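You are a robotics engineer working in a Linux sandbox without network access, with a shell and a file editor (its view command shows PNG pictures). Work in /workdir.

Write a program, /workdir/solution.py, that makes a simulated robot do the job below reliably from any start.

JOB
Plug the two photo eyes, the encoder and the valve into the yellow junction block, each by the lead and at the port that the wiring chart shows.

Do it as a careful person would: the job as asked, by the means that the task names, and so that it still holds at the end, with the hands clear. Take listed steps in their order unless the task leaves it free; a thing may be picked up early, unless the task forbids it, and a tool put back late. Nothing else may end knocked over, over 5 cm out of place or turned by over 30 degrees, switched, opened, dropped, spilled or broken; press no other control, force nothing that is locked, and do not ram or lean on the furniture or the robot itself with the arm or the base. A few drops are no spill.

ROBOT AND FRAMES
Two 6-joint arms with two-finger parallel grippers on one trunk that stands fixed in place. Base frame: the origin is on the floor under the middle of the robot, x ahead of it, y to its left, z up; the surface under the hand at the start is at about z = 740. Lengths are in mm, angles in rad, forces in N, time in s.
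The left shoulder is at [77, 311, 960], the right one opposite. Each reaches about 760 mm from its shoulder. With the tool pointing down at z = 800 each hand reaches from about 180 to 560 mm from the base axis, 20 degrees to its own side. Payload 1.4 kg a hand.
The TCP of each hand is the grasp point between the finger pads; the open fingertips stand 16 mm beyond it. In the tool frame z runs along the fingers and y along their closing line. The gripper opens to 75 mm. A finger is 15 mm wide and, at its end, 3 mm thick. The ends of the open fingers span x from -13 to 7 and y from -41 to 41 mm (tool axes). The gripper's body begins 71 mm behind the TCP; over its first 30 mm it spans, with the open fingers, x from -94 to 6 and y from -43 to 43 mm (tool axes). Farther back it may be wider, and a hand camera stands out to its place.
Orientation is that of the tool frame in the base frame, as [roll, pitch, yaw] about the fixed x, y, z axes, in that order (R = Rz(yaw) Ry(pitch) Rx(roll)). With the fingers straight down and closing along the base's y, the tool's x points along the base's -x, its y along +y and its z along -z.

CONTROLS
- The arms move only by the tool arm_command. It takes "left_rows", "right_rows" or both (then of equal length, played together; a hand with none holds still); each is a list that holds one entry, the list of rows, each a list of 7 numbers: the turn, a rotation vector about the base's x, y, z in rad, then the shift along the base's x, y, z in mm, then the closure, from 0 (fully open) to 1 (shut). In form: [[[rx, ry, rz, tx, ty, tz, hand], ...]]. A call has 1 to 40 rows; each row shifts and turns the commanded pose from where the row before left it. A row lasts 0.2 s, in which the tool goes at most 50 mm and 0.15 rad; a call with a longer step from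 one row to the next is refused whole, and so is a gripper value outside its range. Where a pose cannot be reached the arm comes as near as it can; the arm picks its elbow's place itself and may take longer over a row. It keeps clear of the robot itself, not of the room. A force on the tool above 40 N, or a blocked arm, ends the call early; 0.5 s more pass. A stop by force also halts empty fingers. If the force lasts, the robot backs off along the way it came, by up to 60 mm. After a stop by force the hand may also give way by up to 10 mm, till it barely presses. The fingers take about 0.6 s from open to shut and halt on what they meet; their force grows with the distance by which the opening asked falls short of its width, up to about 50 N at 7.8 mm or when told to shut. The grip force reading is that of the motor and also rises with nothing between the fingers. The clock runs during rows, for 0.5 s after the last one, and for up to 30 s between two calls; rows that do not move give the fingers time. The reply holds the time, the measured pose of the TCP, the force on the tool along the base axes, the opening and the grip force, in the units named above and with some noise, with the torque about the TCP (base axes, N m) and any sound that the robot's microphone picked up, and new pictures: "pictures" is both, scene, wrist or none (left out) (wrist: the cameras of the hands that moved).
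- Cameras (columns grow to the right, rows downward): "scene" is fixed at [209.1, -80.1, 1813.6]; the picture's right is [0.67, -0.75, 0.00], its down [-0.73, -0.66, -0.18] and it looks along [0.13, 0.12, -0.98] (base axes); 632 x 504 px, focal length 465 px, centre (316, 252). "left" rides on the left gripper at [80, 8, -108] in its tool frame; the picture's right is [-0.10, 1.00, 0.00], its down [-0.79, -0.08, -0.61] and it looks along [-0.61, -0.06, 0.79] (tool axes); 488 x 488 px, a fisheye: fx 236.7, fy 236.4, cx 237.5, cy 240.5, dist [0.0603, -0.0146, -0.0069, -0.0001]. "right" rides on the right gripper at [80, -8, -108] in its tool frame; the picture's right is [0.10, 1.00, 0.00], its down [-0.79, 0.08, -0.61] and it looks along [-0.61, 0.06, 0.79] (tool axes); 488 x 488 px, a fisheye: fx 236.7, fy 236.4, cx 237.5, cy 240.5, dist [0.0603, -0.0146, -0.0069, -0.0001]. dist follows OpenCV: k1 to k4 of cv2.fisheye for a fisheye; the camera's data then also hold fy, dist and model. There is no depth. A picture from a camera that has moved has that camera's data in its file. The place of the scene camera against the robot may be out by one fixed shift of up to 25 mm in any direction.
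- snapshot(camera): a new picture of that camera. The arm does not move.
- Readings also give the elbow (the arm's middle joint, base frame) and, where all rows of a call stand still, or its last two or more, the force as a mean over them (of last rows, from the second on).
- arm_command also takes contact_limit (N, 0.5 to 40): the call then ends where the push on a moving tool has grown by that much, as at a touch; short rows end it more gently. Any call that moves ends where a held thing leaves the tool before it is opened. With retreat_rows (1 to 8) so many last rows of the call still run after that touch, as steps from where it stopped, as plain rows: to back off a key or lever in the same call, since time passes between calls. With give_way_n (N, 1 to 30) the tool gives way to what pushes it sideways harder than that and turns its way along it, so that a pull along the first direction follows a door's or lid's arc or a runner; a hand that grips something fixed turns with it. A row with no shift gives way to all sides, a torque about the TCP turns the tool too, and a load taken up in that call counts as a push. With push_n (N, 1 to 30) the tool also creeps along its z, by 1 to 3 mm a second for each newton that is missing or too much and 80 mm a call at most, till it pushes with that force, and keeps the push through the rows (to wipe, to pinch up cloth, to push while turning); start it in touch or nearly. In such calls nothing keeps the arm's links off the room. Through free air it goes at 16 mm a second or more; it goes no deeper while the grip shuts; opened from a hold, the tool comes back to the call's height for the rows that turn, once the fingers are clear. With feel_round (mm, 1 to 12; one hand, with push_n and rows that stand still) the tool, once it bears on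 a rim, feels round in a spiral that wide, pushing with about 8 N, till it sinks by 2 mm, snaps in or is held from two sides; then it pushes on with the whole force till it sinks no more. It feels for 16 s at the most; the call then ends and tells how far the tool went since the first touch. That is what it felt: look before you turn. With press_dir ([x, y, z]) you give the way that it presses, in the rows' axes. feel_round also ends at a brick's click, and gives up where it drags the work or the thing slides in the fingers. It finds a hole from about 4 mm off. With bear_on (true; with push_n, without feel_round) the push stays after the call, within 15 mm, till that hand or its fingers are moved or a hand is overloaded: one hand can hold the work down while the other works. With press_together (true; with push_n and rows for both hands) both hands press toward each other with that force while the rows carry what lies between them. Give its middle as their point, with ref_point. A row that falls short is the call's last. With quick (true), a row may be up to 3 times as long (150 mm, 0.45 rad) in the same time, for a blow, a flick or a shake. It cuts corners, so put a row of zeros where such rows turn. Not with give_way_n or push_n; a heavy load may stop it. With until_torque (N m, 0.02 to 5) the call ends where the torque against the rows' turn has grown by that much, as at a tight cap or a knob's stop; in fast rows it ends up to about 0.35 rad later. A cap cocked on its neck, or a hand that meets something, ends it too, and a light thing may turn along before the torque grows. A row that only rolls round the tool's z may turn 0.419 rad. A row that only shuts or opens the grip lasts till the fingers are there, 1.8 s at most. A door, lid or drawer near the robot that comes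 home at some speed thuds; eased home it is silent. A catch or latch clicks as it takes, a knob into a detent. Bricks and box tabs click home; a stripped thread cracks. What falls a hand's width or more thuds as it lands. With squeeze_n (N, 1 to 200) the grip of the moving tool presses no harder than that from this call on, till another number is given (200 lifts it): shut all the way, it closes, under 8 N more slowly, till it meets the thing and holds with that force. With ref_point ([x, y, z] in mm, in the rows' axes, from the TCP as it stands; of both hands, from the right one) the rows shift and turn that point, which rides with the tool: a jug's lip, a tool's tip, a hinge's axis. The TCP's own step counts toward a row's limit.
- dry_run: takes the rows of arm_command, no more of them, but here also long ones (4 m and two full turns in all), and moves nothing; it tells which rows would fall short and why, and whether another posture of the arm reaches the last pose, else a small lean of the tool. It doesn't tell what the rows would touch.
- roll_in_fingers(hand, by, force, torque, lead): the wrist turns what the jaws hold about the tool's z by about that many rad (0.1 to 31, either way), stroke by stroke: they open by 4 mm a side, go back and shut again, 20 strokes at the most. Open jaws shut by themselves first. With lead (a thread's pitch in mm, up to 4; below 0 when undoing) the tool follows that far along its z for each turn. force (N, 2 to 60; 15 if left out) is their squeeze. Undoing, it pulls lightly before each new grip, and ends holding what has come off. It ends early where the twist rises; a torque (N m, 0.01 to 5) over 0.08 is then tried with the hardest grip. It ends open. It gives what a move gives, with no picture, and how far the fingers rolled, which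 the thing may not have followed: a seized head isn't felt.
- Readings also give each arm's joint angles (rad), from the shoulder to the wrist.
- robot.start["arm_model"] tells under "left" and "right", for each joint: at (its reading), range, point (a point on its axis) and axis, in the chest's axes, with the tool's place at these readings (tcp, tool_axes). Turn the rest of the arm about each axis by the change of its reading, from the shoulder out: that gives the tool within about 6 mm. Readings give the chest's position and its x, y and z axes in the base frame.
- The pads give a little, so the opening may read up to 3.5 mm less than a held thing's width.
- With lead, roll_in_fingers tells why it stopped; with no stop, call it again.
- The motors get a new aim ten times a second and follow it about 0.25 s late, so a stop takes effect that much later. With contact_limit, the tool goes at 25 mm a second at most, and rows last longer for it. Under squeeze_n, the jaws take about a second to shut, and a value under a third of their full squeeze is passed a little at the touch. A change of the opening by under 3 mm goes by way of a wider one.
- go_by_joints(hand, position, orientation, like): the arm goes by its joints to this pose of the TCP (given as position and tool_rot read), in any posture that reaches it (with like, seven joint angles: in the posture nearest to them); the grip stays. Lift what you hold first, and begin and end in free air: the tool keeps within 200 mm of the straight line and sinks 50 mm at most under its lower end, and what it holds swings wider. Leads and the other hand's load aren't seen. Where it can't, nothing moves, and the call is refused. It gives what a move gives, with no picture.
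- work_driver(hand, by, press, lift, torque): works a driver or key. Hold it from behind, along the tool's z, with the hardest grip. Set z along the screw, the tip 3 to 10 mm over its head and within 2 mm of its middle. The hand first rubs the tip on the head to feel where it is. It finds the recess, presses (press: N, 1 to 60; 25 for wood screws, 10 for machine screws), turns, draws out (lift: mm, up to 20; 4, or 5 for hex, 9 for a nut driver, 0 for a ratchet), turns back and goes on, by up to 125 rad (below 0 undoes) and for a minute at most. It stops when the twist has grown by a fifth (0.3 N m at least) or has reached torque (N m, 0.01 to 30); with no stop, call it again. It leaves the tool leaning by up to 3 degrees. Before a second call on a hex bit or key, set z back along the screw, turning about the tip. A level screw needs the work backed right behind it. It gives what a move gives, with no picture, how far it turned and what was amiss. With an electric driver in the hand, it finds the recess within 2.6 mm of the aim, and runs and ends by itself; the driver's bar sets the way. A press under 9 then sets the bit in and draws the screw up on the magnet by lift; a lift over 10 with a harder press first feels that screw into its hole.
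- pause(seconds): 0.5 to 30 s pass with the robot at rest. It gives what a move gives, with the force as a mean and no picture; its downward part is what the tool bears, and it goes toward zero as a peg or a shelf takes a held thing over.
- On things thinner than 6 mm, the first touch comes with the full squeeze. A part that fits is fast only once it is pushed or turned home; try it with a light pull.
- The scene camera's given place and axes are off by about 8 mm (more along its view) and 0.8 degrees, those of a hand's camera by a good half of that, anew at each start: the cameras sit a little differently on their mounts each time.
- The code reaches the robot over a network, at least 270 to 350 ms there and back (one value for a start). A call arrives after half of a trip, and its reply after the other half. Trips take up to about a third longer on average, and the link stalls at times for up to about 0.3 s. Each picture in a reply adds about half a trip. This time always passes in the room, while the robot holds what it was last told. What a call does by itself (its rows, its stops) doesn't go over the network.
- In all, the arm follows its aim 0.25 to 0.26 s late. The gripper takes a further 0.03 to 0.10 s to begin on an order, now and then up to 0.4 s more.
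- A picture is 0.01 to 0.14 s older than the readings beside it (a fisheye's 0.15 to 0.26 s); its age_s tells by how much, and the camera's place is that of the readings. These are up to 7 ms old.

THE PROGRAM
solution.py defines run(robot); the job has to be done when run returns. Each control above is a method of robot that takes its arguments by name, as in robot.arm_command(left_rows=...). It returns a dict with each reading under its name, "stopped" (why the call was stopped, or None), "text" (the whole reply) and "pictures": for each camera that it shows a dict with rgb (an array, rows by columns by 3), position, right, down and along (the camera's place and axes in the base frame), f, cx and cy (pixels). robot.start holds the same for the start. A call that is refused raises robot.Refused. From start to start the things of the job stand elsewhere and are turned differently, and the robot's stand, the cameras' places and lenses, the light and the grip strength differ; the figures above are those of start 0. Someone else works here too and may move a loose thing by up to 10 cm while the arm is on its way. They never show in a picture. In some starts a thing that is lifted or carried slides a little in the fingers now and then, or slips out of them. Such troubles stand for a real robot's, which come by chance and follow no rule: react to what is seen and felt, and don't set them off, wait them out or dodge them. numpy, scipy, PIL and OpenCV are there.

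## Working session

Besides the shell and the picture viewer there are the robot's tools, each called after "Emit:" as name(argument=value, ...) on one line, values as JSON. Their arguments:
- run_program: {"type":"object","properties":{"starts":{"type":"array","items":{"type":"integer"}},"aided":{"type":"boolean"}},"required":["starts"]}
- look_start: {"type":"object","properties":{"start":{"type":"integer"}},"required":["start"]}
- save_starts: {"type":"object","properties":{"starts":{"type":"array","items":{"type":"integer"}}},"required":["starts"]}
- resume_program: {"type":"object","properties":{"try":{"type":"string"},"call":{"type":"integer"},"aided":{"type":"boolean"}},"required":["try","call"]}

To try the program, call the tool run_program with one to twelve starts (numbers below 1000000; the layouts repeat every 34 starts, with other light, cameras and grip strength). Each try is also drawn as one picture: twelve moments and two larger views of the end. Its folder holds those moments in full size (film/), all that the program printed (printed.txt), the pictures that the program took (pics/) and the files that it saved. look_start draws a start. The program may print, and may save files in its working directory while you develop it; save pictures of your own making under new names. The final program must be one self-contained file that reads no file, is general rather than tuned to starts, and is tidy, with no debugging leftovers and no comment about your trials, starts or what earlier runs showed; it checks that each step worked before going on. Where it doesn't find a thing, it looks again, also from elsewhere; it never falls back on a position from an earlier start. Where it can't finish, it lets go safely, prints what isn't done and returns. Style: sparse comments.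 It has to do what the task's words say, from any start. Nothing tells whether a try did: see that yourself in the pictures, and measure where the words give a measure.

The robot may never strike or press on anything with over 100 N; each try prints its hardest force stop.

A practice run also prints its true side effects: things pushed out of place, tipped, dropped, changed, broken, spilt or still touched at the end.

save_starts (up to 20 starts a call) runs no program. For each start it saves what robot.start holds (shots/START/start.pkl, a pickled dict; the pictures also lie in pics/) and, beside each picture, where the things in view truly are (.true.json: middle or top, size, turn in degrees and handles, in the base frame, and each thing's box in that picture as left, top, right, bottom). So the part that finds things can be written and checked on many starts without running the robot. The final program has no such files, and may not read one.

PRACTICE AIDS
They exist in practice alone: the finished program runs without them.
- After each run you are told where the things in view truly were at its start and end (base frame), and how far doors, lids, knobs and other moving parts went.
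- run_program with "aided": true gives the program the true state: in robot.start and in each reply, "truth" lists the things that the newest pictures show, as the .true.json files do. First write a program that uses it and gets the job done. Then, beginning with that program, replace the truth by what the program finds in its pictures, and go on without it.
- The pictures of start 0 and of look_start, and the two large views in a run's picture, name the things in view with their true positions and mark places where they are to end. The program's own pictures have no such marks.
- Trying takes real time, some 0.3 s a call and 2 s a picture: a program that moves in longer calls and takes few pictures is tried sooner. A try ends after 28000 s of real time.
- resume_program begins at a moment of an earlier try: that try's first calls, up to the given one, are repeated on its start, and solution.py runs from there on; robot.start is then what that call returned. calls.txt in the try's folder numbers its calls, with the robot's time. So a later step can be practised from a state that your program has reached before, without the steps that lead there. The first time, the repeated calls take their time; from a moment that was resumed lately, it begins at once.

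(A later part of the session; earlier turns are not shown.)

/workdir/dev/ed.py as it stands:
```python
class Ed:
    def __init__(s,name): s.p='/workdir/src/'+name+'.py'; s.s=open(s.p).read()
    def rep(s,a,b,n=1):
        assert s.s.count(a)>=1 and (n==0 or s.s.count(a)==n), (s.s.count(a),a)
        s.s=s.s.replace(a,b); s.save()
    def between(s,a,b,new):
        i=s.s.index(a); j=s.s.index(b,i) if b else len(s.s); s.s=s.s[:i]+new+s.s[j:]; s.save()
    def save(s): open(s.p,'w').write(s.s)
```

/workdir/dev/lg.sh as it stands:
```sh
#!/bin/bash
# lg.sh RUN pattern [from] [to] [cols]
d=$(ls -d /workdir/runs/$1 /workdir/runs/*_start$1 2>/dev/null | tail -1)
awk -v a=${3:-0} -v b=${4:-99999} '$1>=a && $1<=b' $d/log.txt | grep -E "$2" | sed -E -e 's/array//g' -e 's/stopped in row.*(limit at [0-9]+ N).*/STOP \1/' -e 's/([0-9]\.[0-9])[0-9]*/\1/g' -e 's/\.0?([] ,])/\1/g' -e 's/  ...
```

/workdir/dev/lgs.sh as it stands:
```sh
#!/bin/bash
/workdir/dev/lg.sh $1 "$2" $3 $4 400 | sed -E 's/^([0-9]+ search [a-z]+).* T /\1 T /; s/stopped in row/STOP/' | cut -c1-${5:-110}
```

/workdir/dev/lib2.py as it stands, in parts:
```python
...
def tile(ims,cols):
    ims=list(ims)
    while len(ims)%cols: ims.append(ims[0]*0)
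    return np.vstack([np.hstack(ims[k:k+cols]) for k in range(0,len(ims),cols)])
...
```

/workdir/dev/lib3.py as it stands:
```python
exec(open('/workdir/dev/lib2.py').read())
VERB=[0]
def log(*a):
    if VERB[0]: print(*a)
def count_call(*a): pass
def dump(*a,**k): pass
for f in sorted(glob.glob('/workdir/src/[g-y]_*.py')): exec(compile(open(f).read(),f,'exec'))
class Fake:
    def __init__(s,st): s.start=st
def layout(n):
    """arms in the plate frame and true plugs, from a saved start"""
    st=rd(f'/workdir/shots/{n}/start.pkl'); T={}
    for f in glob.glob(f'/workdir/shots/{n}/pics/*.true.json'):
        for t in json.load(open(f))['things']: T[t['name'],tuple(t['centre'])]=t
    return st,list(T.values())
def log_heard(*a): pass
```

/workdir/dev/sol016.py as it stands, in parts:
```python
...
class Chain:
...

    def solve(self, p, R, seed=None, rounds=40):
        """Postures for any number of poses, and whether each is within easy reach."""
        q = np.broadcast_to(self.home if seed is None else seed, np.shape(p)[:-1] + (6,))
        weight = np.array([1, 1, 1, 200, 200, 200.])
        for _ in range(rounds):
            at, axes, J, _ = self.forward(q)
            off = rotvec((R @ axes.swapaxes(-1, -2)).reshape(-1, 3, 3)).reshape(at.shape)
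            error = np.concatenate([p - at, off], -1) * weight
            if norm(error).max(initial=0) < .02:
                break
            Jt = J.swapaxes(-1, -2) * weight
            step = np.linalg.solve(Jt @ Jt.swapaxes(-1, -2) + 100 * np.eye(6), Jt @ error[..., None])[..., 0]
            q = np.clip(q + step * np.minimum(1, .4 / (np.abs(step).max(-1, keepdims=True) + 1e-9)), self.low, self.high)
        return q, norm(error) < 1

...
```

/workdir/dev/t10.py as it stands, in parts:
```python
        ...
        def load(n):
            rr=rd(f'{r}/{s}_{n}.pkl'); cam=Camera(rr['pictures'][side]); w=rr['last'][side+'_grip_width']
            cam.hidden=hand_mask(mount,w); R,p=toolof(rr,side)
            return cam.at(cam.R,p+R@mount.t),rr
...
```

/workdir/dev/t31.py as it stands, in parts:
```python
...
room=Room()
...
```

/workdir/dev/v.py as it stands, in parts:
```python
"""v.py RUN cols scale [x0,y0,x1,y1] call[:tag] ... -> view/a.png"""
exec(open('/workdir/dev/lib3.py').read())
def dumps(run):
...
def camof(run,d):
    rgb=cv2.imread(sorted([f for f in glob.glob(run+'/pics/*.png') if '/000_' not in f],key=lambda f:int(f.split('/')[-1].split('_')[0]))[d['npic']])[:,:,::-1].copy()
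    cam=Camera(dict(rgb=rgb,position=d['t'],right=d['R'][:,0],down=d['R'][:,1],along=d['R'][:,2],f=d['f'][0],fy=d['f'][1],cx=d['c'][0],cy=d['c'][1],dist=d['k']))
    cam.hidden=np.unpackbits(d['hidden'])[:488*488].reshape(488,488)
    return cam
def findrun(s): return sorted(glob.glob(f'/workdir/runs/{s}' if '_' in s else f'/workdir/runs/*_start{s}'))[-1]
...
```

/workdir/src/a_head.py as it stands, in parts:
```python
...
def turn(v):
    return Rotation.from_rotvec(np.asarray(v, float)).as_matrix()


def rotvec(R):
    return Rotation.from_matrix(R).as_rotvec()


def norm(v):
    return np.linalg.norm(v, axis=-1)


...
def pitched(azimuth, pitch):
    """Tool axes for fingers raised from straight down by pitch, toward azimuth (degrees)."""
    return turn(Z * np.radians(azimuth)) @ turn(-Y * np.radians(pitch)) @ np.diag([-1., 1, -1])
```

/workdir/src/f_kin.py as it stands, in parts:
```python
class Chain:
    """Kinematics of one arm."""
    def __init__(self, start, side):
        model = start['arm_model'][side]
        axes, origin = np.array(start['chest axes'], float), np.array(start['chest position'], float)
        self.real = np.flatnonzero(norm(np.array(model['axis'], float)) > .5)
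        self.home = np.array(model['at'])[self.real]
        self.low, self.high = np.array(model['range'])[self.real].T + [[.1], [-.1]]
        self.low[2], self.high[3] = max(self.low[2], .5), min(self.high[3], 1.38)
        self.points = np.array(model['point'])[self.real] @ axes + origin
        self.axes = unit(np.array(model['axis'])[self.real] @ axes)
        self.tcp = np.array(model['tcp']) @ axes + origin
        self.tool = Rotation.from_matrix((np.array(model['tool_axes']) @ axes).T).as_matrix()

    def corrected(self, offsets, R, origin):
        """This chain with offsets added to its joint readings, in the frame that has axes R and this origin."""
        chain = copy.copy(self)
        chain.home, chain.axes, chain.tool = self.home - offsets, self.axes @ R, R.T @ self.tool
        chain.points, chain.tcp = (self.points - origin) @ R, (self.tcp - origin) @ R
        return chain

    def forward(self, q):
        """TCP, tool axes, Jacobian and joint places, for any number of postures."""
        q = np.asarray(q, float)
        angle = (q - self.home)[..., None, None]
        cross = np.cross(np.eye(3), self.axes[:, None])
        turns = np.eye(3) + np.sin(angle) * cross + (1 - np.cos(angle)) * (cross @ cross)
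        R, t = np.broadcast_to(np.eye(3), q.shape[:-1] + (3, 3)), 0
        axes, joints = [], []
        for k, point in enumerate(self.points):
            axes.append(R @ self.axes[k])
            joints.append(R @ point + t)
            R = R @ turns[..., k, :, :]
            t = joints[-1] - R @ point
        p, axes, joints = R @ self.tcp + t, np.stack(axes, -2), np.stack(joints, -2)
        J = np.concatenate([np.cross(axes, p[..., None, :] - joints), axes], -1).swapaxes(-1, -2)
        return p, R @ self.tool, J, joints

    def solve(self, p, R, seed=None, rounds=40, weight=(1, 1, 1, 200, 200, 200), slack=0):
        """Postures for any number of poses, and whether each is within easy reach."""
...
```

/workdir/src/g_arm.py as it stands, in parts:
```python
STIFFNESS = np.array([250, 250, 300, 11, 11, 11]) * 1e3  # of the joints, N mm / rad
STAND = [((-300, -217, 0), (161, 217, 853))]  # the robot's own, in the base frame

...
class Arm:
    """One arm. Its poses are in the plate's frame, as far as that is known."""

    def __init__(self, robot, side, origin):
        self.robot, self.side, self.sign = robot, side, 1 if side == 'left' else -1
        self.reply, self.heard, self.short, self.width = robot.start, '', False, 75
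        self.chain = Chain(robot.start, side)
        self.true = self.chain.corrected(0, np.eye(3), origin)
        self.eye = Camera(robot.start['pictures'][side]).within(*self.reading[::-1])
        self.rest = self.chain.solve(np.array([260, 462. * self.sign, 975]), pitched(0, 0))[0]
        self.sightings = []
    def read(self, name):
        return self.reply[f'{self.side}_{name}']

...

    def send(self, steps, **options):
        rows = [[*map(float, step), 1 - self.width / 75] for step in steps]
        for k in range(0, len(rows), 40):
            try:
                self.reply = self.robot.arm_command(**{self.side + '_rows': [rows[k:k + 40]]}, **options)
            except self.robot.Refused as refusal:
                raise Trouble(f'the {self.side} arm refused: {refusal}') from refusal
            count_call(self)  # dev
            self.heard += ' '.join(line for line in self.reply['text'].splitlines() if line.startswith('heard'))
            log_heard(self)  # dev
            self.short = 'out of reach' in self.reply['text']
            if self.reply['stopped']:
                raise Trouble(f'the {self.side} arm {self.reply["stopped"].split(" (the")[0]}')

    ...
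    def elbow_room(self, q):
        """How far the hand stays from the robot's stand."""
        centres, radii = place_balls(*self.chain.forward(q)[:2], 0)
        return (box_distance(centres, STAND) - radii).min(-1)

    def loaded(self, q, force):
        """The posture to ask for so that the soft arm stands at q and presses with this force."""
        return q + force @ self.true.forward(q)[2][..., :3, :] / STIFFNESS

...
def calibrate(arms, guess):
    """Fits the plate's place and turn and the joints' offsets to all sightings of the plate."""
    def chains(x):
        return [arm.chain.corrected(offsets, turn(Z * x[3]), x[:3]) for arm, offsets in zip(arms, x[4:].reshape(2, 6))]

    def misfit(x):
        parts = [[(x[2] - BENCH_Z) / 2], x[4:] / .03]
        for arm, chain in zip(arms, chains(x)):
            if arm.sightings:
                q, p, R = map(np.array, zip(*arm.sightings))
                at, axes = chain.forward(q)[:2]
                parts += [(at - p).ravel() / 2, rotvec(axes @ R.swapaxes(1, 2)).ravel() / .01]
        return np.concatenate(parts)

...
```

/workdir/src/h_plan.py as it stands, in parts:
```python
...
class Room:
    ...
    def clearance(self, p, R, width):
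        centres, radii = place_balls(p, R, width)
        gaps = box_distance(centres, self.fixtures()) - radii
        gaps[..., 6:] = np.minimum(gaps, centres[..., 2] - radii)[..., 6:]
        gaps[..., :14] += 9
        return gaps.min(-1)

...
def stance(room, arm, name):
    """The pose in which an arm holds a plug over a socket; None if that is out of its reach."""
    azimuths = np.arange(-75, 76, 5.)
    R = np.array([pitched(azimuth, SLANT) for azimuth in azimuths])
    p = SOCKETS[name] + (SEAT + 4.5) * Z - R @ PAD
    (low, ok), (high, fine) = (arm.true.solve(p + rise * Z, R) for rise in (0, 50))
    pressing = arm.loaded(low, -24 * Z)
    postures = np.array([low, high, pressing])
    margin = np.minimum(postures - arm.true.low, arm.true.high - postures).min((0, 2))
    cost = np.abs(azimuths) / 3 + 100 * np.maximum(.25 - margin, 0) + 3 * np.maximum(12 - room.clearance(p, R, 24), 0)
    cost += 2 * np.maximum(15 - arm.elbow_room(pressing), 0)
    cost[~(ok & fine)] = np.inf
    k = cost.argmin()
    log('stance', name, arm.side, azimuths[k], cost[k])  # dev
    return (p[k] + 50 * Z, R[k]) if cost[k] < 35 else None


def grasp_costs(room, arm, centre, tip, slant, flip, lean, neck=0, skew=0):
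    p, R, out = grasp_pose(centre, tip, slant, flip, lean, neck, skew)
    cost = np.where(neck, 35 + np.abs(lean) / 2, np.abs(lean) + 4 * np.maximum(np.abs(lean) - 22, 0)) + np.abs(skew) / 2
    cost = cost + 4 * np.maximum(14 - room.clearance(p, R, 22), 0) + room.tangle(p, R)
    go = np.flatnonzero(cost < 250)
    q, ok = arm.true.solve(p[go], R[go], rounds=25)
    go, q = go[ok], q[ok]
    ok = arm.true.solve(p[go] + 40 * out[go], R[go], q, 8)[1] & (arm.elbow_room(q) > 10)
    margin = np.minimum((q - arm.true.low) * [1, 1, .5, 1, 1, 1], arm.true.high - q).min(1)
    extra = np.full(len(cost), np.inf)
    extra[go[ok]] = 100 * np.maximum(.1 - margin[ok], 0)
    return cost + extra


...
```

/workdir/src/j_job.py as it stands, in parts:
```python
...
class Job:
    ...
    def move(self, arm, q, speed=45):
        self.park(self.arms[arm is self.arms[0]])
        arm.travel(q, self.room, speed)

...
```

```bash
cd /workdir && cat > dev/t35.py <<'EOF'
exec(open('/workdir/dev/v.py').read().split("if __name__")[0])
np.set_printoptions(precision=1,suppress=True,linewidth=200)
out=[]
for run in sorted(glob.glob('/workdir/runs/02[345]_*')):
    D=dumps(run); n=int(run.split('start')[1]); st,T=layout(n%34)
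    S=[]
    for d in D:
        for t in d['truth'] or []:
            if 'plug' in t['name'] and t['tilt']<3:
                c=t['name'].split()[0]
                for l in WIRING:
                    if l.colour==c and d.get('seated',{}).get(l.port)==c and abs(t['centre'][2]-795.5)<1.2: S.append((l.port,*(np.array(t['centre'])-SOCKETS[l.port])[:2]))
    if not S: continue
    ports={s[0] for s in S}; O=np.r_[np.median([s[1:] for s in S],0),740]
    for side in ('left','right'):
        ch=Chain(st,side); rows=[]
        for d in D:
            if d['tag']=='reg' and d['side']==side and d['share']>.55:
                R=d['R']@d['eye'][0].T; rows.append((d['q'],d['t']-R@d['eye'][1]+O,R,d['call']))
        q,p,R,calls=map(np.array,zip(*rows))
        out.append(dict(run=run[-11:],side=side,n=n,q=q,p=p,R=R,O=O,calls=calls))
    print(run[-11:],O,{k:np.median([s[1:] for s in S if s[0]==k],0).round() for k in sorted(ports)})
pickle.dump(out,open('/workdir/dev/regs.pkl','wb'))
EOF
OMP_NUM_THREADS=1 python3 dev/t35.py | sed 's/array//g' | cut -c1-160
cat > dev/t36.py <<'EOF'
exec(open('/workdir/dev/lib3.py').read())
np.set_printoptions(precision=1,suppress=True,linewidth=200)
A=pickle.load(open('/workdir/dev/regs.pkl','rb'))
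res=[]
for a in A:
    st,_=layout(a['n']%34); ch=Chain(st,a['side']); q,p,R=a['q'],a['p'],a['R']
    k=q[:,2]>.75; q,p,R=q[k],p[k],R[k]
    if len(q)<20: continue
    def mis(x,free):
        at,ax=ch.forward(q+x[:6])[:2]
        return np.c_[at+x[6:9]*free-p, rotvec(ax@R.swapaxes(1,2))*200]
    o=[]
    for free in (0,1):
        x=least_squares(lambda x:np.r_[mis(x,free).ravel()/2,x[:6]/.05,x[6:]/30],np.zeros(9),loss='soft_l1').x; e=mis(x,free)
        o.append((np.median(norm(e[:,:3])),np.degrees(np.median(norm(e[:,3:]))/200)))
    print(a['run'],a['side'][0],len(q),np.array(o).ravel(),np.degrees(x[:6]),x[6:])
    res.append((a['side'],x))
pickle.dump(res,open('/workdir/dev/offs.pkl','wb'))
EOF
OMP_NUM_THREADS=1 python3 dev/t36.py
```

```text
/024_start0 [439.4   0.  740. ] {'A': ([440.,   0.]), 'C': ([440.,   0.]), 'D': ([439.,   0.]), 'F': ([439.,   0.])}
024_start17 [439.4   0.  740. ] {'A': ([439.,   0.]), 'D': ([439.,  -1.]), 'F': ([440.,   0.])}
024_start27 [439.4   0.  740. ] {'A': ([439.,   0.]), 'C': ([439.,   0.]), 'D': ([439.,   0.])}
024_start38 [ 489.4 -100.   740. ] {'A': ([ 489., -100.]), 'D': ([ 488., -100.])}
024_start62 [339.4 -50.  740. ] {'A': ([339., -50.]), 'C': ([338., -50.]), 'D': ([339., -50.]), 'F': ([339., -51.])}
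024_start63 [490.4   0.  740. ] {'A': ([490.,   0.]), 'C': ([489.,   0.]), 'D': ([489.,   0.]), 'F': ([490.,   0.])}
/025_start0 [439.4   0.  740. ] {'A': ([439.,   0.]), 'C': ([439.,   0.]), 'D': ([439.,   0.]), 'F': ([439.,   0.])}
025_start27 [439.4   0.  740. ] {'A': ([439.,   0.]), 'C': ([440.,   0.]), 'D': ([439.,  -1.]), 'F': ([439.,   0.])}
025_start38 [ 489.4 -100.   740. ] {'A': ([ 489., -101.]), 'C': ([ 489., -100.]), 'D': ([ 489., -100.]), 'F': ([ 489., -100.])}
025_start39 [489.4   0.  740. ] {'A': ([489.,   0.]), 'C': ([489.,   0.]), 'D': ([489.,   0.]), 'F': ([489.,   0.])}
025_start40 [ 489.4 -100.   740. ] {'A': ([ 490., -100.]), 'C': ([ 489., -100.]), 'F': ([ 489., -100.])}
025_start46 [339.4 -50.  740. ] {'A': ([339., -51.]), 'C': ([339., -50.]), 'F': ([339., -50.])}
025_start57 [439.4   0.  740. ] {'A': ([439.,   0.]), 'C': ([439.,   0.])}
025_start62 [339.4 -50.  740. ] {'A': ([339., -50.]), 'C': ([339., -50.]), 'F': ([339., -50.])}
/024_start0 l 64 [4.8 0.8 1.4 0.5] [-0.1 -0.8  0.6 -3.7  0.5 -0.8] [-14.4  -2.5   1.2]
/024_start0 r 65 [6.8 0.6 1.7 0.5] [-0.  -0.1  0.7  3.2  0.8 -1.3] [15.5  2.8  0.9]
024_start17 l 60 [1.9 0.6 1.4 0.5] [-0.8  0.   0.6 -0.9 -2.2 -0. ] [-0.4  1.   3.6]
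024_start17 r 83 [3.4 0.6 1.4 0.3] [0.6 0.1 0.5 0.7 2.7 0.9] [4.8 4.2 3.4]
024_start27 l 58 [5.5 0.6 1.6 0.4] [ 0.  -0.5  0.4 -4.   0.1  1.3] [-16.3   1.3   2.3]
024_start27 r 76 [3.8 0.5 1.3 0.4] [ 0.4 -0.4  0.6  2.8  1.7 -1.8] [12.9  4.5 -1.4]
024_start38 l 48 [2.  0.5 1.7 0.4] [ 0.   0.   0.5 -1.   1.4  2.7] [-2.7 -2.   4. ]
024_start38 r 80 [1.7 0.4 1.4 0.4] [ 0.5  0.5 -0.2 -0.4  1.4  3.7] [-1.7 -1.2  4.4]
024_start62 l 62 [1.3 0.5 1.1 0.5] [ 0.2  0.3  0.1  0.3 -0.5  1.5] [2.5 3.5 2.1]
024_start62 r 117 [4.  0.5 1.4 0.4] [-0.4  0.3  0.5  1.4 -1.1 -1.1] [ 8.  -0.1  3.2]
024_start63 l 68 [4.1 0.5 1.5 0.4] [ 0.  -0.   0.2  2.3  0.2 -2.7] [10.9 -2.  -0.6]
024_start63 r 48 [2.  0.6 1.7 0.5] [-0.8 -0.5  1.1 -3.3 -1.9 -2. ] [-7.7  1.7  4. ]
/025_start0 l 65 [4.9 0.8 1.4 0.5] [-0.  -0.6  0.4 -3.6  0.6 -0.7] [-15.3  -2.2   1. ]
/025_start0 r 70 [5.8 0.6 1.3 0.4] [ 0.  -0.3  0.5  3.4  0.8 -1.2] [15.4  2.5 -0.2]
025_start27 l 72 [5.7 0.6 1.4 0.4] [ 0.  -0.7  0.5 -4.   0.2  1.3] [-16.    0.9   1.9]
025_start27 r 63 [5.8 0.6 1.6 0.6] [ 0.2 -0.7  0.7  2.7  1.7 -2.2] [12.8  6.1 -2.3]
025_start38 l 78 [1.8 0.6 1.8 0.6] [ 0.3 -0.2  0.6 -0.8  1.4  2.9] [-2.2 -0.6  2.6]
025_start38 r 71 [1.6 0.4 1.3 0.4] [ 0.5  0.4 -0.2 -0.3  1.3  3.8] [-2.  -1.5  3.8]
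025_start39 l 86 [1.9 0.5 1.3 0.4] [-0.1  0.1  0.5 -0.5 -0.2 -2.2] [-0.3 -1.8  4.7]
025_start39 r 105 [6.7 0.6 1.3 0.3] [-0.1  0.5 -0.2  4.8 -0.2 -1.8] [18.5  1.  -0.3]
025_start40 l 52 [3.8 0.5 1.9 0.6] [-0.8 -0.1  0.6  1.8 -0.6  0.4] [ 8.4 -2.  -0.3]
025_start40 r 63 [2.6 0.7 1.6 0.6] [ 0.2 -0.5  1.3 -0.7  1.1 -1.1] [3.7 3.2 3.4]
025_start46 l 98 [4.2 0.4 1.2 0.4] [ 0.9 -0.2  0.4  2.9  2.  -0.6] [12.2 -1.   0.4]
025_start46 r 150 [4.8 0.4 1.2 0.4] [-0.4 -0.2  0.5  2.3 -1.9  0.5] [11.6 -2.6  0.9]
025_start57 l 229 [1.6 0.4 1.2 0.4] [-0.8  0.   0.5 -1.2 -1.2 -0.9] [-4.  -2.   3.5]
025_start57 r 240 [5.2 0.7 1.3 0.3] [-0.6  0.3  0.7  2.3 -1.4 -3.1] [12.9  2.5  3.2]
025_start62 l 63 [1.3 0.4 1.  0.4] [ 0.   0.3 -0.1  0.3 -0.6  1.3] [1.7 2.9 1.9]
025_start62 r 82 [3.7 0.4 1.4 0.4] [-0.6  0.   0.7  1.3 -1.2 -1.4] [8.1 0.7 3. ]
```

```bash
cd /workdir && cat > dev/t37.py <<'EOF'
exec(open('/workdir/dev/lib3.py').read())
np.set_printoptions(precision=1,suppress=True,linewidth=200)
A=pickle.load(open('/workdir/dev/regs.pkl','rb'))
M={}
for a in A:
    st,_=layout(a['n']%34); ch=Chain(st,a['side']); q,p,R=a['q'],a['p'],a['R']
    k=q[:,2]>.75; q,p,R=q[k],p[k],R[k]
    if len(q)<20: continue
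    for mode in ('base','radial','tool'):
        def mis(x):
            at,ax=ch.forward(q+x[:6])[:2]
            c={'base':x[6:],'tool':ax@x[6:],'radial':turn((q[:,0]-ch.home[0])[:,None]*ch.axes[0])@x[6:]}[mode]
            return np.c_[at+c-p, rotvec(ax@R.swapaxes(1,2))*200]
        x=least_squares(lambda x:np.r_[mis(x).ravel()/2,x[:6]/.05,x[6:]/30],np.zeros(9),loss='soft_l1').x; e=mis(x)
        M.setdefault(mode,[]).append((np.median(norm(e[:,:3])),np.percentile(norm(e[:,:3]),90),np.degrees(np.median(norm(e[:,3:]))/200)))
np.set_printoptions(precision=2)
for m in M: print(m,np.mean(M[m],0))
res=pickle.load(open('/workdir/dev/offs.pkl','rb'))
for side in ('left','right'):
    x=np.array([r[1] for r in res if r[0]==side]); B=np.c_[np.degrees(x[:,:6]),np.ones(len(x))]
    W=np.linalg.solve(B.T@B+.05*np.eye(7),B.T@x[:,6:]); print(side); print(W.T); print((B@W-x[:,6:]).std(0), np.degrees(x[:,:6]).std(0),np.degrees(x[:,:6]).mean(0))
    ch=Chain(st,side)
    for P in ((400,0,800),(450,311*(1 if side=='left' else -1),800)):
        q=ch.solve(np.array(P,float),pitched(0,0))[0]; J=ch.forward(q)[2][:3]; print(P,(x[:,6:]+x[:,:6]@J.T).mean(0),(x[:,6:]+x[:,:6]@J.T).std(0))
EOF
OMP_NUM_THREADS=1 python3 dev/t37.py
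```

```text
base [1.42 3.56 0.44]
radial [2.94 6.19 0.45]
tool [2.65 5.94 0.48]
left
[[ 0.68  1.63  2.87  4.1  -0.47 -0.07  0.16]
 [ 4.9  -0.91 -1.4   0.06 -2.58  0.73  0.45]
 [ 0.87  6.53  4.43 -0.85  0.17 -0.15  0.6 ]]
[0.43 0.21 0.31] [0.45 0.34 0.19 2.23 1.07 1.61] [-0.09 -0.16  0.42 -0.86  0.08  0.26]
(400, 0, 800) [-0.49 -1.13  1.15] [1.89 5.97 0.9 ]
(450, 311, 800) [-1.04  0.19  1.06] [0.84 0.61 0.68]
right
[[ 0.73  1.21  4.61  3.79 -0.24 -0.12  0.3 ]
 [-1.8  -0.53 -0.32 -0.22  1.84 -1.02  1.  ]
 [-1.5   4.87  3.42 -0.54  0.31  0.41  1.19]]
[0.25 0.39 0.19] [0.45 0.38 0.43 2.02 1.47 2.02] [-0.03 -0.05  0.52  1.44  0.27 -0.59]
(400, 0, 800) [ 1.91 -4.88  1.04] [1.65 5.37 0.86]
(450, -311, 800) [-1.01  0.48  1.59] [0.72 0.65 0.53]
```

```bash
cd /workdir
cat > dev/t38.py <<'EOF'
exec(open('/workdir/dev/lib3.py').read())
np.set_printoptions(precision=2,suppress=True,linewidth=200)
res=pickle.load(open('/workdir/dev/offs.pkl','rb')); st,_=layout(0)
def f(v):
    o=[]
    for side,s in (('left',1),('right',-1)):
        x=np.array([r[1] for r in res if r[0]==side]); ch=Chain(st,side)
        q=ch.solve(v[:3]*[1,s,1],pitched(0,v[3]))[0]
        o.append(x[:,6:]+ch.forward(q+x[:,:6])[0]-ch.forward(q)[0])
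    return np.vstack(o)
for v in ((450,311,800,0),(400,311,800,0),(400,311,900,0),(350,311,850,0),(450,311,800,10)):
    e=f(np.array(v,float)); print(v,e.mean(0),e.std(0))
v=least_squares(lambda v:(f(v)-f(v).mean(0)).ravel(),[450,311,800,0.],diff_step=1e-2,x_scale=[10,10,10,1]).x; e=f(v); print(v,e.mean(0),e.std(0))
EOF
OMP_NUM_THREADS=1 python3 dev/t38.py; cat dev/surv.py | head -30; dev/lgs.sh 025_start46 '###' | head -12;  dev/lgs.sh 025_start57 '###' | head -12
```

```text
(450, 311, 800, 0) [-0.95  0.34  1.61] [0.78 0.61 0.75]
(400, 311, 800, 0) [-1.19  0.34  1.65] [0.8  0.5  0.68]
(400, 311, 900, 0) [-0.71  0.33  1.37] [0.81 0.49 0.69]
(350, 311, 850, 0) [-1.13  0.33  1.47] [0.81 0.66 0.74]
(450, 311, 800, 10) [-1.24  0.35  1.15] [0.88 0.62 1.76]
[400.8  298.5  850.78   1.25] [-0.97  0.16  1.42] [0.76 0.45 0.61]
"""surv.py RUN ... -> mosaics of each 4-view survey"""
exec(open('/workdir/dev/top.py').read().split("if sys.argv[0]")[0])
ims=[]
for a in sys.argv[1:]:
    r,_,sel=a.partition(':'); run=findrun(r); D=[d for d in dumps(run) if d['tag']=='view']; n=0
    for i in range(len(D)-3):
        if np.abs(np.array([d['t'][1] for d in D[i:i+4]])-[-380,-150,150,380]).max()>45: continue
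        n+=1
        if sel and str(n) not in sel.split(','): continue
        x,y=np.meshgrid(np.arange(330,-60,-2.),np.arange(630,-630,-2.),indexing='ij'); Pt=np.stack([x,y,np.full_like(x,3)],-1)
        best=np.full(x.shape,1e9); im=np.zeros(x.shape+(3,),np.float32)
        for d in D[i:i+4]:
            c=camof(run,d); uv=c.project(Pt); dd=norm(Pt-c.t); ok=c.shows(uv)&(sample(cv2.dilate(c.hidden,np.ones((9,9))),uv)==0)&(dd<best)
            im[ok]=sample(c.image,uv)[ok]; best[ok]=dd[ok]
        im=gam(im).copy(); cv2.putText(im,f"{r} #{n} {D[i+3]['call']}",(2,14),0,.5,(255,0,0),1); ims.append(im)
wr('a',tile(ims[:12],2))
424 ### black slid out
486 ### purple encoder in
530 ### green far eye in
546 ### no loose black plug is to be seen
561 ### no loose black plug is to be seen
576 ### no loose black plug is to be seen
591 ### no loose black plug is to be seen
606 ### no loose black plug is to be seen
645 ### orange near eye in
686 ### the right arm STOP limit at 41 N
692 ### the right arm STOP limit at 47 N
698 ### the right arm STOP limit at 40 N
423 ### the right arm STOP limit at 40 N
455 ### the right arm STOP 3 right hand: the held thing left the tool; the commanded pose is now the measured 
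491 ### the fingers missed the black plug
517 ### no loose black plug is to be seen
531 ### no loose black plug is to be seen
545 ### no loose black plug is to be seen
559 ### no loose black plug is to be seen
600 ### purple slid out
621 ### the purple plug is not where it seemed
631 ### the purple plug is not where it seemed
647 ### no loose purple plug is to be seen
670 ### lost sight of the purple plug
```

```bash
cd /workdir && cp -r src dev/old/src025 && grep -n "\.true\b\|\.chain\b" src/*.py | cut -c1-170; dev/lgs.sh 025_start46 '###' 0 430 | head -12;  dev/lgs.sh 025_start57 '###' 0 430| head -12; OMP_NUM_THREADS=1 python3 dev/surv.py 025_start46:1,6 025_start57:1,6
```

```text
src/g_arm.py:31:        self.chain = Chain(robot.start, side)
src/g_arm.py:32:        self.true = self.chain.corrected(0, np.eye(3), origin)
src/g_arm.py:34:        self.rest = self.chain.solve(np.array([260, 462. * self.sign, 975]), pitched(0, 0))[0]
src/g_arm.py:46:        q = np.array(self.read('joint angles'))[self.chain.real]
src/g_arm.py:47:        (p, R), (at, axes, J, _) = self.reading, self.chain.forward(q)
src/g_arm.py:53:        return self.true.forward(self.q)[:2]
src/g_arm.py:77:        p, R = self.chain.forward(fine)[:2]
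src/g_arm.py:82:        p, R = self.chain.forward(np.stack([np.interp(at, total, joint) for joint in fine.T], -1))[:2]
src/g_arm.py:91:        self.play(self.true.nearest(points, turn(share[:, None] * rotvec(R @ axes.T)) @ axes, self.q), speed)
src/g_arm.py:100:        p, R = self.true.forward(np.linspace(*ends, 25))[:2]
src/g_arm.py:103:        self.play(self.true.nearest(p + rise[:, None] * Z, R, ends), speed)
src/g_arm.py:109:        centres, radii = place_balls(*self.chain.forward(q)[:2], 0)
src/g_arm.py:114:        return q + force @ self.true.forward(q)[2][..., :3, :] / STIFFNESS
src/g_arm.py:135:        return [arm.chain.corrected(offsets, turn(Z * x[3]), x[:3]) for arm, offsets in zip(arms, x[4:].reshape(2, 6))]
src/g_arm.py:148:        arm.true = chain
src/h_plan.py:91:    (low, ok), (high, fine) = (arm.true.solve(p + rise * Z, R) for rise in (0, 50))
src/h_plan.py:94:    margin = np.minimum(postures - arm.true.low, arm.true.high - postures).min((0, 2))
src/h_plan.py:108:    q, ok = arm.true.solve(p[go], R[go], rounds=25)
src/h_plan.py:110:    ok = arm.true.solve(p[go] + 40 * out[go], R[go], q, 8)[1] & (arm.elbow_room(q) > 10)
src/h_plan.py:111:    margin = np.minimum((q - arm.true.low) * [1, 1, .5, 1, 1, 1], arm.true.high - q).min(1)
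src/j_job.py:32:        q, ok = arm.true.solve(np.array(eye) - R @ arm.eye.t, R)
src/j_job.py:122:        self.move(arm, arm.true.solve(p + 90 * out, R, arm.true.solve(p, R)[0])[0])
src/j_job.py:187:        arm.travel(arm.true.solve(p + 40 * Z, R, arm.true.solve(p, R)[0])[0], self.room, 30)
src/j_job.py:206:        arm.play(arm.true.nearest(p + 3 * Z, R, arm.q), 25)
src/j_job.py:255:            q = arm.loaded(arm.true.solve(p - (gap + depth) * Z, R, start)[0], -force * Z)
src/j_job.py:290:        self.move(arm, arm.true.solve(*pose)[0], 30)
61 ### green slid out
115 ### green A in
154 ### black slid out
193 ### orange slid out
272 ### orange C in
312 ### purple slid out
375 ### purple F in
424 ### black slid out
62 ### green slid out
112 ### green A in
153 ### black slid out
192 ### orange slid out
246 ### orange C in
286 ### purple slid out
302 ### the right arm STOP limit at 41 N
315 ### lost sight of the purple plug
327 ### lost sight of the purple plug
341 ### lost sight of the purple plug
365 ### the purple plug has slipped
396 ### no loose black plug is to be seen
```

View /workdir/view/a.png

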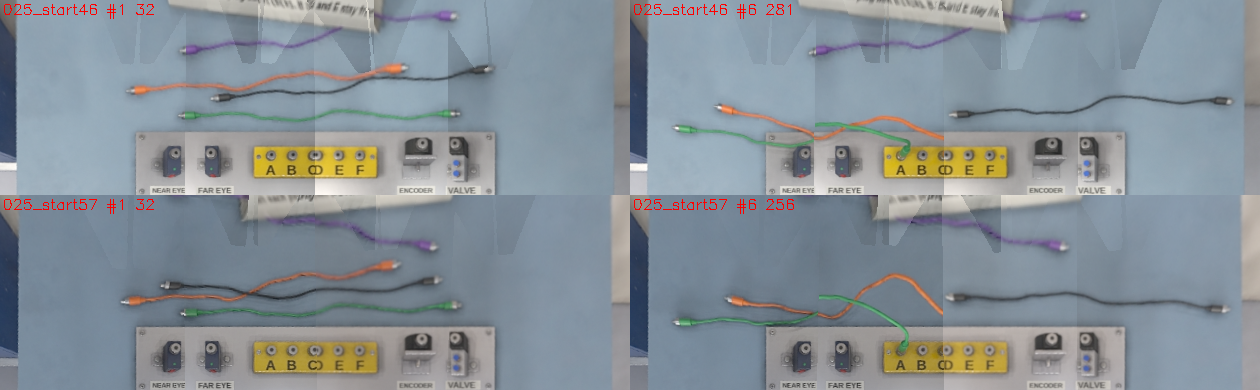

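```bash
cd /workdir && cat > dev/t39.py <<'EOF'
exec(open('/workdir/dev/v.py').read().split("if __name__")[0])
ims=[]
for r in sys.argv[1:]:
    run=findrun('025_start'+r); D=[d for d in dumps(run) if d['tag']=='chart']
    for d in D: ims.append(gam(camof(run,d).rgb))
wr('a',tile(ims,4))
EOF
python3 dev/t39.py 46 57
```

```text
(no output)
```

View /workdir/view/a.png

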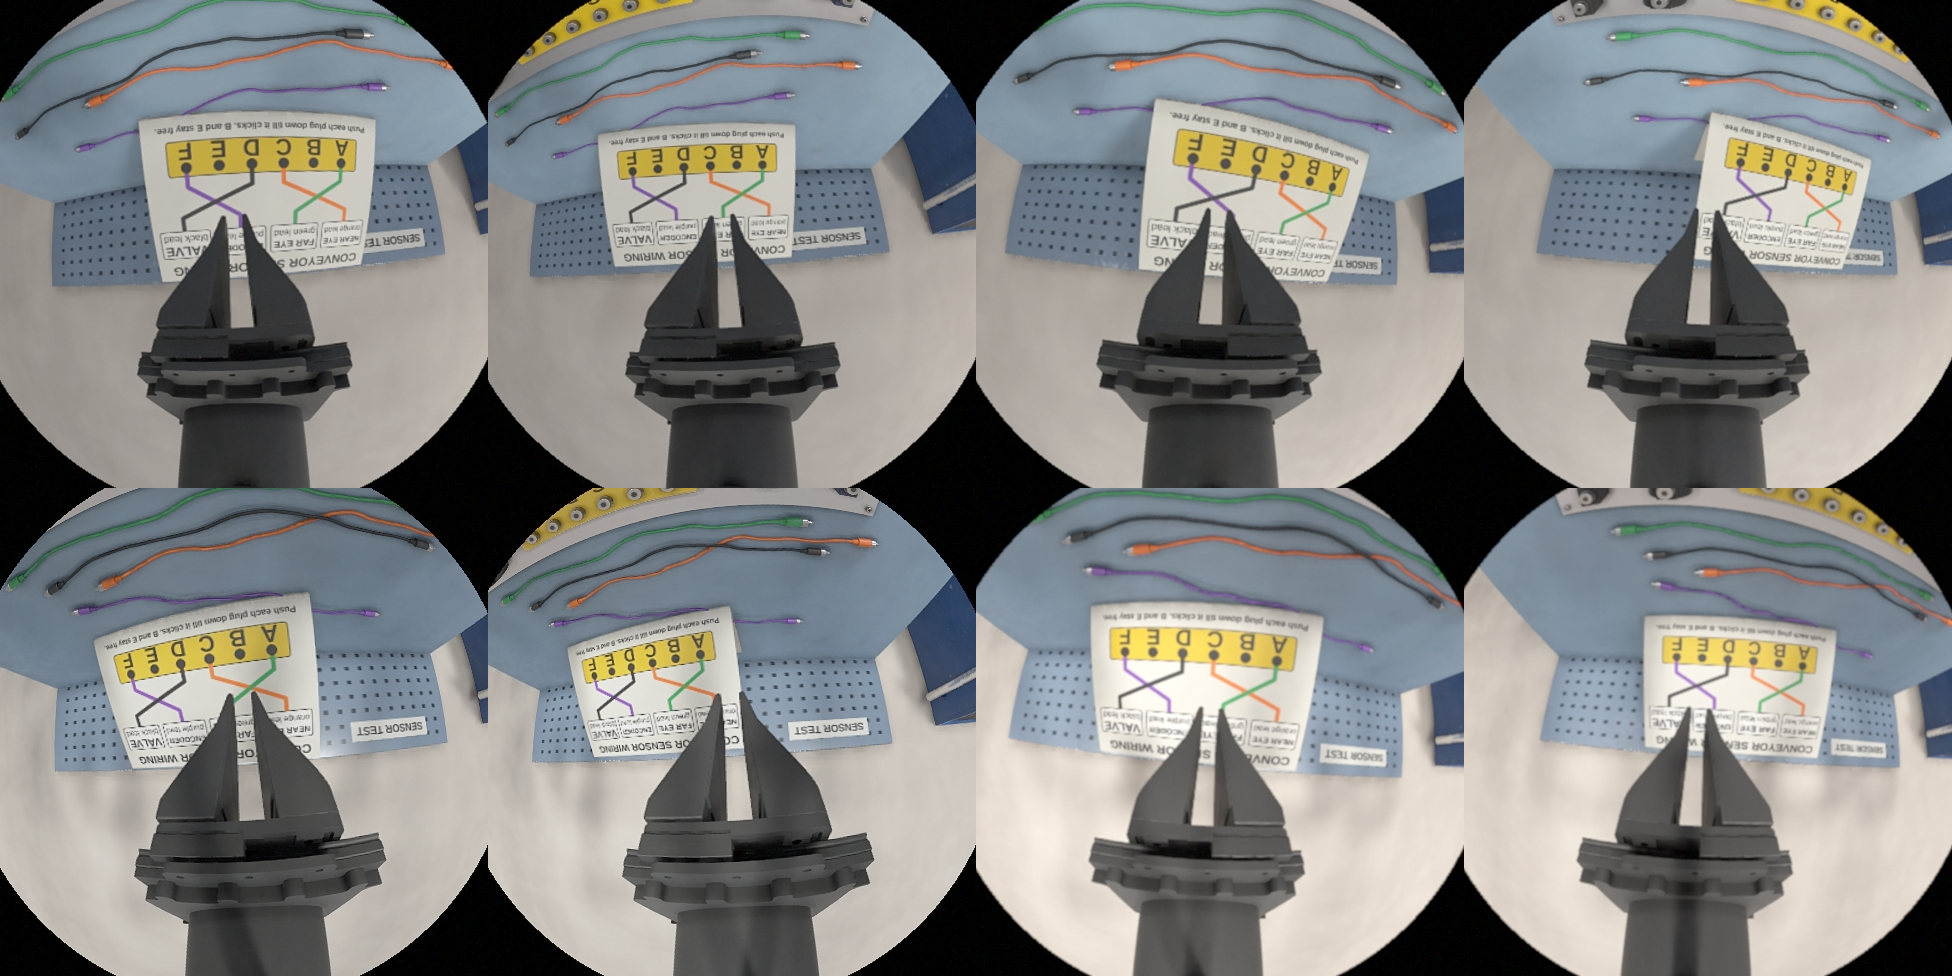

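```bash
cd /workdir && cat > dev/e40.py <<'EOF'
exec(open('/workdir/dev/ed.py').read())
e=Ed('f_kin')
e.rep("self.low[2], self.high[3] = max(self.low[2], .5), min(self.high[3], 1.38)","self.low[2], self.high[3] = max(self.low[2], .55), min(self.high[3], 1.42)")
e.rep('''        self.tool = Rotation.from_matrix((np.array(model['tool_axes']) @ axes).T).as_matrix()
''','''        self.tool = Rotation.from_matrix((np.array(model['tool_axes']) @ axes).T).as_matrix()
        self.datum = self.solve(np.array([400, 300 if side == 'left' else -300, 850.]), pitched(0, 0))[0]
''')
e.between("    def corrected(","    def forward(",'''    def corrected(self, offsets, R, origin):
        """This chain in the frame that has axes R and this origin, with offsets added to its joint readings.
        The readings of the TCP's place are taken to be right in the datum posture."""
        chain = copy.copy(self)
        origin = origin + self.forward(self.datum + offsets)[0] - self.forward(self.datum)[0]
        chain.home, chain.axes, chain.tool = self.home - offsets, self.axes @ R, R.T @ self.tool
        chain.points, chain.tcp = (self.points - origin) @ R, (self.tcp - origin) @ R
        return chain

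    def margin(self, q):
        return np.minimum((q - self.low) * [1, 1, .5, 1, 1, 1], self.high - q).min(-1)

''')
e=Ed('g_arm')
e.rep("        self.true = self.chain.corrected(0, np.eye(3), origin)\n","        self.true = self.body = self.chain.corrected(0, np.eye(3), origin)\n")
e.rep('''    """One arm. Its poses are in the plate's frame, as far as that is known."""
''','''    """One arm. Its poses are in the plate's frame, as far as that is known, and its postures are joint readings.
    These lead to the pose by the chain 'true'; the links themselves, whose limits hold too, follow the chain 'body'."""
''')
e.rep('''    def send(self, steps''','''    def solve(self, p, R, seed=None, rounds=40):
        """Postures for the poses, and how far each stays from the joints' limits; negative where it is out of reach."""
        q, ok = self.true.solve(p, R, seed, rounds)
        links, fine = self.body.solve(p, R, q, 12)
        return q, np.where(ok & fine, np.minimum(self.true.margin(q), self.body.margin(links)), -1)

    def nearest(self, p, R, seed=None):
        links = self.body.nearest(p, R, seed)
        return self.true.nearest(*self.body.forward(links)[:2], links)

    def send(self, steps''')
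e.rep("self.true.nearest(points,","self.nearest(points,")
e.rep("self.true.nearest(p + rise","self.nearest(p + rise")
e.rep('''    for arm, chain in zip(arms, chains(x)):
        arm.true = chain
''','''    for arm, chain in zip(arms, chains(x)):
        arm.true, arm.body = chain, arm.chain.corrected(0, turn(Z * x[3]), x[:3])
''')
e.rep("parts = [[(x[2] - BENCH_Z) / 2], x[4:] / .03]","parts = [[(x[2] - BENCH_Z) / 2], x[4:] / np.tile(SLOP, 2)]")
e.rep("STAND = [","SLOP = np.array([.012, .012, .012, .04, .03, .03])  # usual errors of the joint readings\nSTAND = [")
e=Ed('h_plan')
e.between("    (low, ok), (high, fine)","    k = cost.argmin()\n    log('stance'",'''    (low, margin), (_, above) = (arm.solve(p + rise * Z, R) for rise in (0, 50))
    pressing = arm.loaded(low, -24 * Z)
    cost = np.abs(azimuths) / 3 + 100 * np.maximum(.25 - np.min([margin, above, arm.true.margin(pressing)], 0), 0)
    cost += 3 * np.maximum(12 - room.clearance(p, R, 24), 0) + 2 * np.maximum(15 - arm.elbow_room(pressing), 0)
    cost[(margin < 0) | (above < 0)] = np.inf
''')
e.between("    q, ok = arm.true.solve(p[go], R[go], rounds=25)","    return cost + extra",'''    q, margin = arm.solve(p[go], R[go], rounds=25)
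    go, q, margin = go[margin >= 0], q[margin >= 0], margin[margin >= 0]
    ok = (arm.solve(p[go] + 40 * out[go], R[go], q, 8)[1] >= 0) & (arm.elbow_room(q) > 10)
    extra = np.full(len(cost), np.inf)
    extra[go[ok]] = 100 * np.maximum(.1 - margin[ok], 0)
''')
e=Ed('j_job')
e.rep('''        q, ok = arm.true.solve(np.array(eye) - R @ arm.eye.t, R)
        self.move(arm, q[ok.argmax()])''','''        p = np.array(eye) - R @ arm.eye.t
        k = (arm.solve(p, R)[1] >= 0).argmax()
        self.move(arm, arm.nearest(p[k], R[k]))''')
e.rep("arm.true.solve(p + 90 * out, R, arm.true.solve(p, R)[0])[0])","arm.nearest(p + 90 * out, R, arm.solve(p, R)[0]))")
e.rep("arm.true.solve(p + 40 * Z, R, arm.true.solve(p, R)[0])[0], self.room","arm.nearest(p + 40 * Z, R, arm.solve(p, R)[0]), self.room")
e.rep("arm.true.nearest(p + 3 * Z","arm.nearest(p + 3 * Z")
e.rep("arm.true.solve(p - (gap + depth) * Z, R, start)[0]","arm.solve(p - (gap + depth) * Z, R, start)[0]")
e.rep("arm.true.solve(*pose)[0]","arm.solve(*pose)[0]")
EOF
python3 dev/e40.py && cat dev/lib2.py | head -30 && cat dev/t31.py | head -30
```

```text
import pickle,glob,time,sys,os,json
for f in sorted(glob.glob('/workdir/src/[a-f]_*.py')): exec(compile(open(f).read(),f,'exec'))
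np.set_printoptions(precision=2,suppress=True,linewidth=200)
def rd(f): return pickle.load(open(f,'rb'))
def ld(f): return Camera(list(rd(f)['pictures'].values())[0])
def wr(n,im): cv2.imwrite('/workdir/view/'+n+'.png',np.ascontiguousarray(im[:,:,::-1]))
def gam(im,g=.7): return (255*(np.clip(im,0,255)/255.)**g).astype(np.uint8)
def tile(ims,cols):
    ims=list(ims)
    while len(ims)%cols: ims.append(ims[0]*0)
    return np.vstack([np.hstack(ims[k:k+cols]) for k in range(0,len(ims),cols)])
def toolof(r,side):
    l=r.get('last',r); return Rotation.from_euler('xyz',l[side+'_tool_rot']).as_matrix(),np.array(l[side+'_position'])
def incam(f):
    r=rd(f); side=list(r['pictures'])[0]; return Camera(r['pictures'][side]).within(*toolof(r,side)),r['last'][side+'_grip_width']
RUNS=sorted(glob.glob('/workdir/runs/013_start*'))
def zoom(im,x0,y0,x1,y1,s): return cv2.resize(im[y0:y1,x0:x1],None,fx=s,fy=s,interpolation=cv2.INTER_CUBIC)
def worldcams(r,names=('first','in','out','green','orange','purple','black')):
    """cams in base frame (registered where possible), plugs truth"""
    reg={**rd('/workdir/dev/reg0.pkl'),**rd('/workdir/dev/reg1.pkl')}; x=rd('/workdir/dev/sol.pkl')[r]; st=rd(r+'/start.pkl')
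    Rp=turn(Z*x[2]); o=np.array([x[0],x[1],740.]); out={}
    for k,(s,side) in enumerate((('l','left'),('r','right'))):
        K=Chain(st,side)
        for n in names:
            d=reg[r,s,n]; cam=ld(f'{r}/{s}_{n}.pkl'); cam.hidden=hand_mask(cam.at(d['mR'],d['mt']),d['last'][side+'_grip_width'])
            if d['share']>.45: cam=cam.at(Rp@d['R'],o+Rp@d['t'])
            else:
                p,R=K.forward(np.array(d['last'][side+'_joint angles'])[K.real]+x[3+6*k:9+6*k])[:2]; cam=cam.at(R@d['mR'],p+R@d['mt']-Z*x[15])
            out[s,n]=cam
    T=rd(r+'/truth.pkl'); P=[]
exec(open('/workdir/dev/lib3.py').read())
st,T=layout(0)
room=Room()
for px,py in ((490,0),(490,-100),(490,60),(440,0),(340,-50)):
    arms=[Arm(Fake(st),s,np.array([px,py,740.])) for s in ('left','right')]
    print('plate',px,py)
    for side in (1,-1):
      for y in (38,):
        row=[]
        for x in (95,115,140,165):
            r=[]
            for h in (60,75,90,105,120):
                g=best_grasps(room,arms,Plug(np.array([x,y*side,7.]),heading(-side*h*1.),1),[63],[1],[0],[-20,-10,0,10,20])
                r.append('%3s%s'%(int(g[0].cost),g[0].arm.side[0]) if g else '  - ')
            row.append(''.join(r))
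        print(side,y,' |'.join(row))
```

```bash
cd /workdir && cat > dev/t40.py <<'EOF'
exec(open('/workdir/dev/lib3.py').read())
np.set_printoptions(precision=1,suppress=True,linewidth=200)
A=pickle.load(open('/workdir/dev/regs.pkl','rb'))
def armsfor(run,n=None):
    P=[a for a in A if a['run'].endswith(run)]; st,_=layout(P[0]['n']%34)
    fit=np.r_[430,0,740,np.zeros(13)]; arms=[Arm(Fake(st),s,fit[:3]) for s in ('left','right')]
    for arm,a in zip(arms,P): arm.sightings=list(zip(a['q'],a['p']-a['O'],a['R']))[:n]
    for _ in range(3): fit=calibrate(arms,fit)
    return arms,fit,P
if sys.argv[0].endswith('t40.py'):
  for run in sorted({a['run'] for a in A if '025' in a['run']}):
    for n in (3,6,30):
        arms,fit,P=armsfor(run,n); e=[]
        for arm,a in zip(arms,P):
            k=a['q'][:,2]>.75; at,ax=arm.true.forward(a['q'][k])[:2]; d=norm(at-a['p'][k]+a['O']); e+=[np.median(d),np.percentile(d,90)]
        print(run,n,fit[:3]-P[0]['O'],'%.2f'%np.degrees(fit[3]),np.array(e))
EOF
OMP_NUM_THREADS=1 python3 dev/t40.py
```

```text
/025_start0 3 [ 0.   0.4 -1.9] 0.09 [2.8 4.7 2.  3.9]
/025_start0 6 [ 0.1  0.4 -1.9] 0.03 [2.3 4.8 2.  4.3]
/025_start0 30 [ 1.6  0.3 -1.8] -0.08 [1.5 4.  1.7 5.1]
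025_start27 3 [ 0.7 -0.3 -1.9] -0.02 [2.2 4.1 2.  4.8]
025_start27 6 [ 0.1 -0.4 -1.7] 0.00 [2.2 4.1 1.9 5.5]
025_start27 30 [ 1.1 -0.5 -1.6] -0.04 [1.3 3.3 1.6 6.4]
025_start38 3 [ 0.2 -1.1 -1.6] -0.04 [2.4 3.8 1.7 4. ]
025_start38 6 [ 0.3 -0.7 -1.6] -0.02 [2.2 3.5 1.6 3.7]
025_start38 30 [ 0.6 -1.  -1.8] -0.06 [2.2 3.6 1.4 3.7]
025_start39 3 [ 1.   0.9 -1.7] 0.43 [2.4 4.6 1.8 3.8]
025_start39 6 [ 0.7  0.5 -1.7] 0.22 [2.  3.6 1.2 3.1]
025_start39 30 [ 0.6  0.4 -1.7] -0.02 [1.6 3.3 1.4 4.9]
025_start40 3 [-0.3 -1.7 -1.1] -0.35 [1.9 5.1 3.1 5.9]
025_start40 6 [-0.7 -1.2 -0.8] -0.27 [1.9 6.  2.5 5.1]
025_start40 30 [-0.4 -1.3 -0.9] -0.34 [1.7 5.4 2.3 4.9]
025_start46 3 [ 0.  -0.3 -2.4] -0.14 [2.1 4.2 2.7 4.6]
025_start46 6 [ 0.8 -0.5 -2.6] -0.13 [1.5 3.3 1.5 2.8]
025_start46 30 [ 1.  -0.4 -2.3] 0.09 [1.5 2.7 1.7 3. ]
025_start57 3 [-1.5 -0.3 -1.1] -0.18 [1.5 3.8 2.6 6.1]
025_start57 6 [-1.2 -0.5 -0.9] -0.00 [1.6 3.8 1.7 5.2]
025_start57 30 [ 0.  -0.7 -1. ] -0.16 [1.6 3.1 1.7 5.4]
025_start62 3 [-0.2 -0.1 -0.7] -0.09 [1.2 2.3 2.4 3.8]
025_start62 6 [ 0.1 -0.2 -0.6] 0.07 [1.3 2.5 1.8 3.8]
025_start62 30 [ 0.9 -0.1 -0.8] 0.13 [1.1 2.4 1.5 2.9]
```

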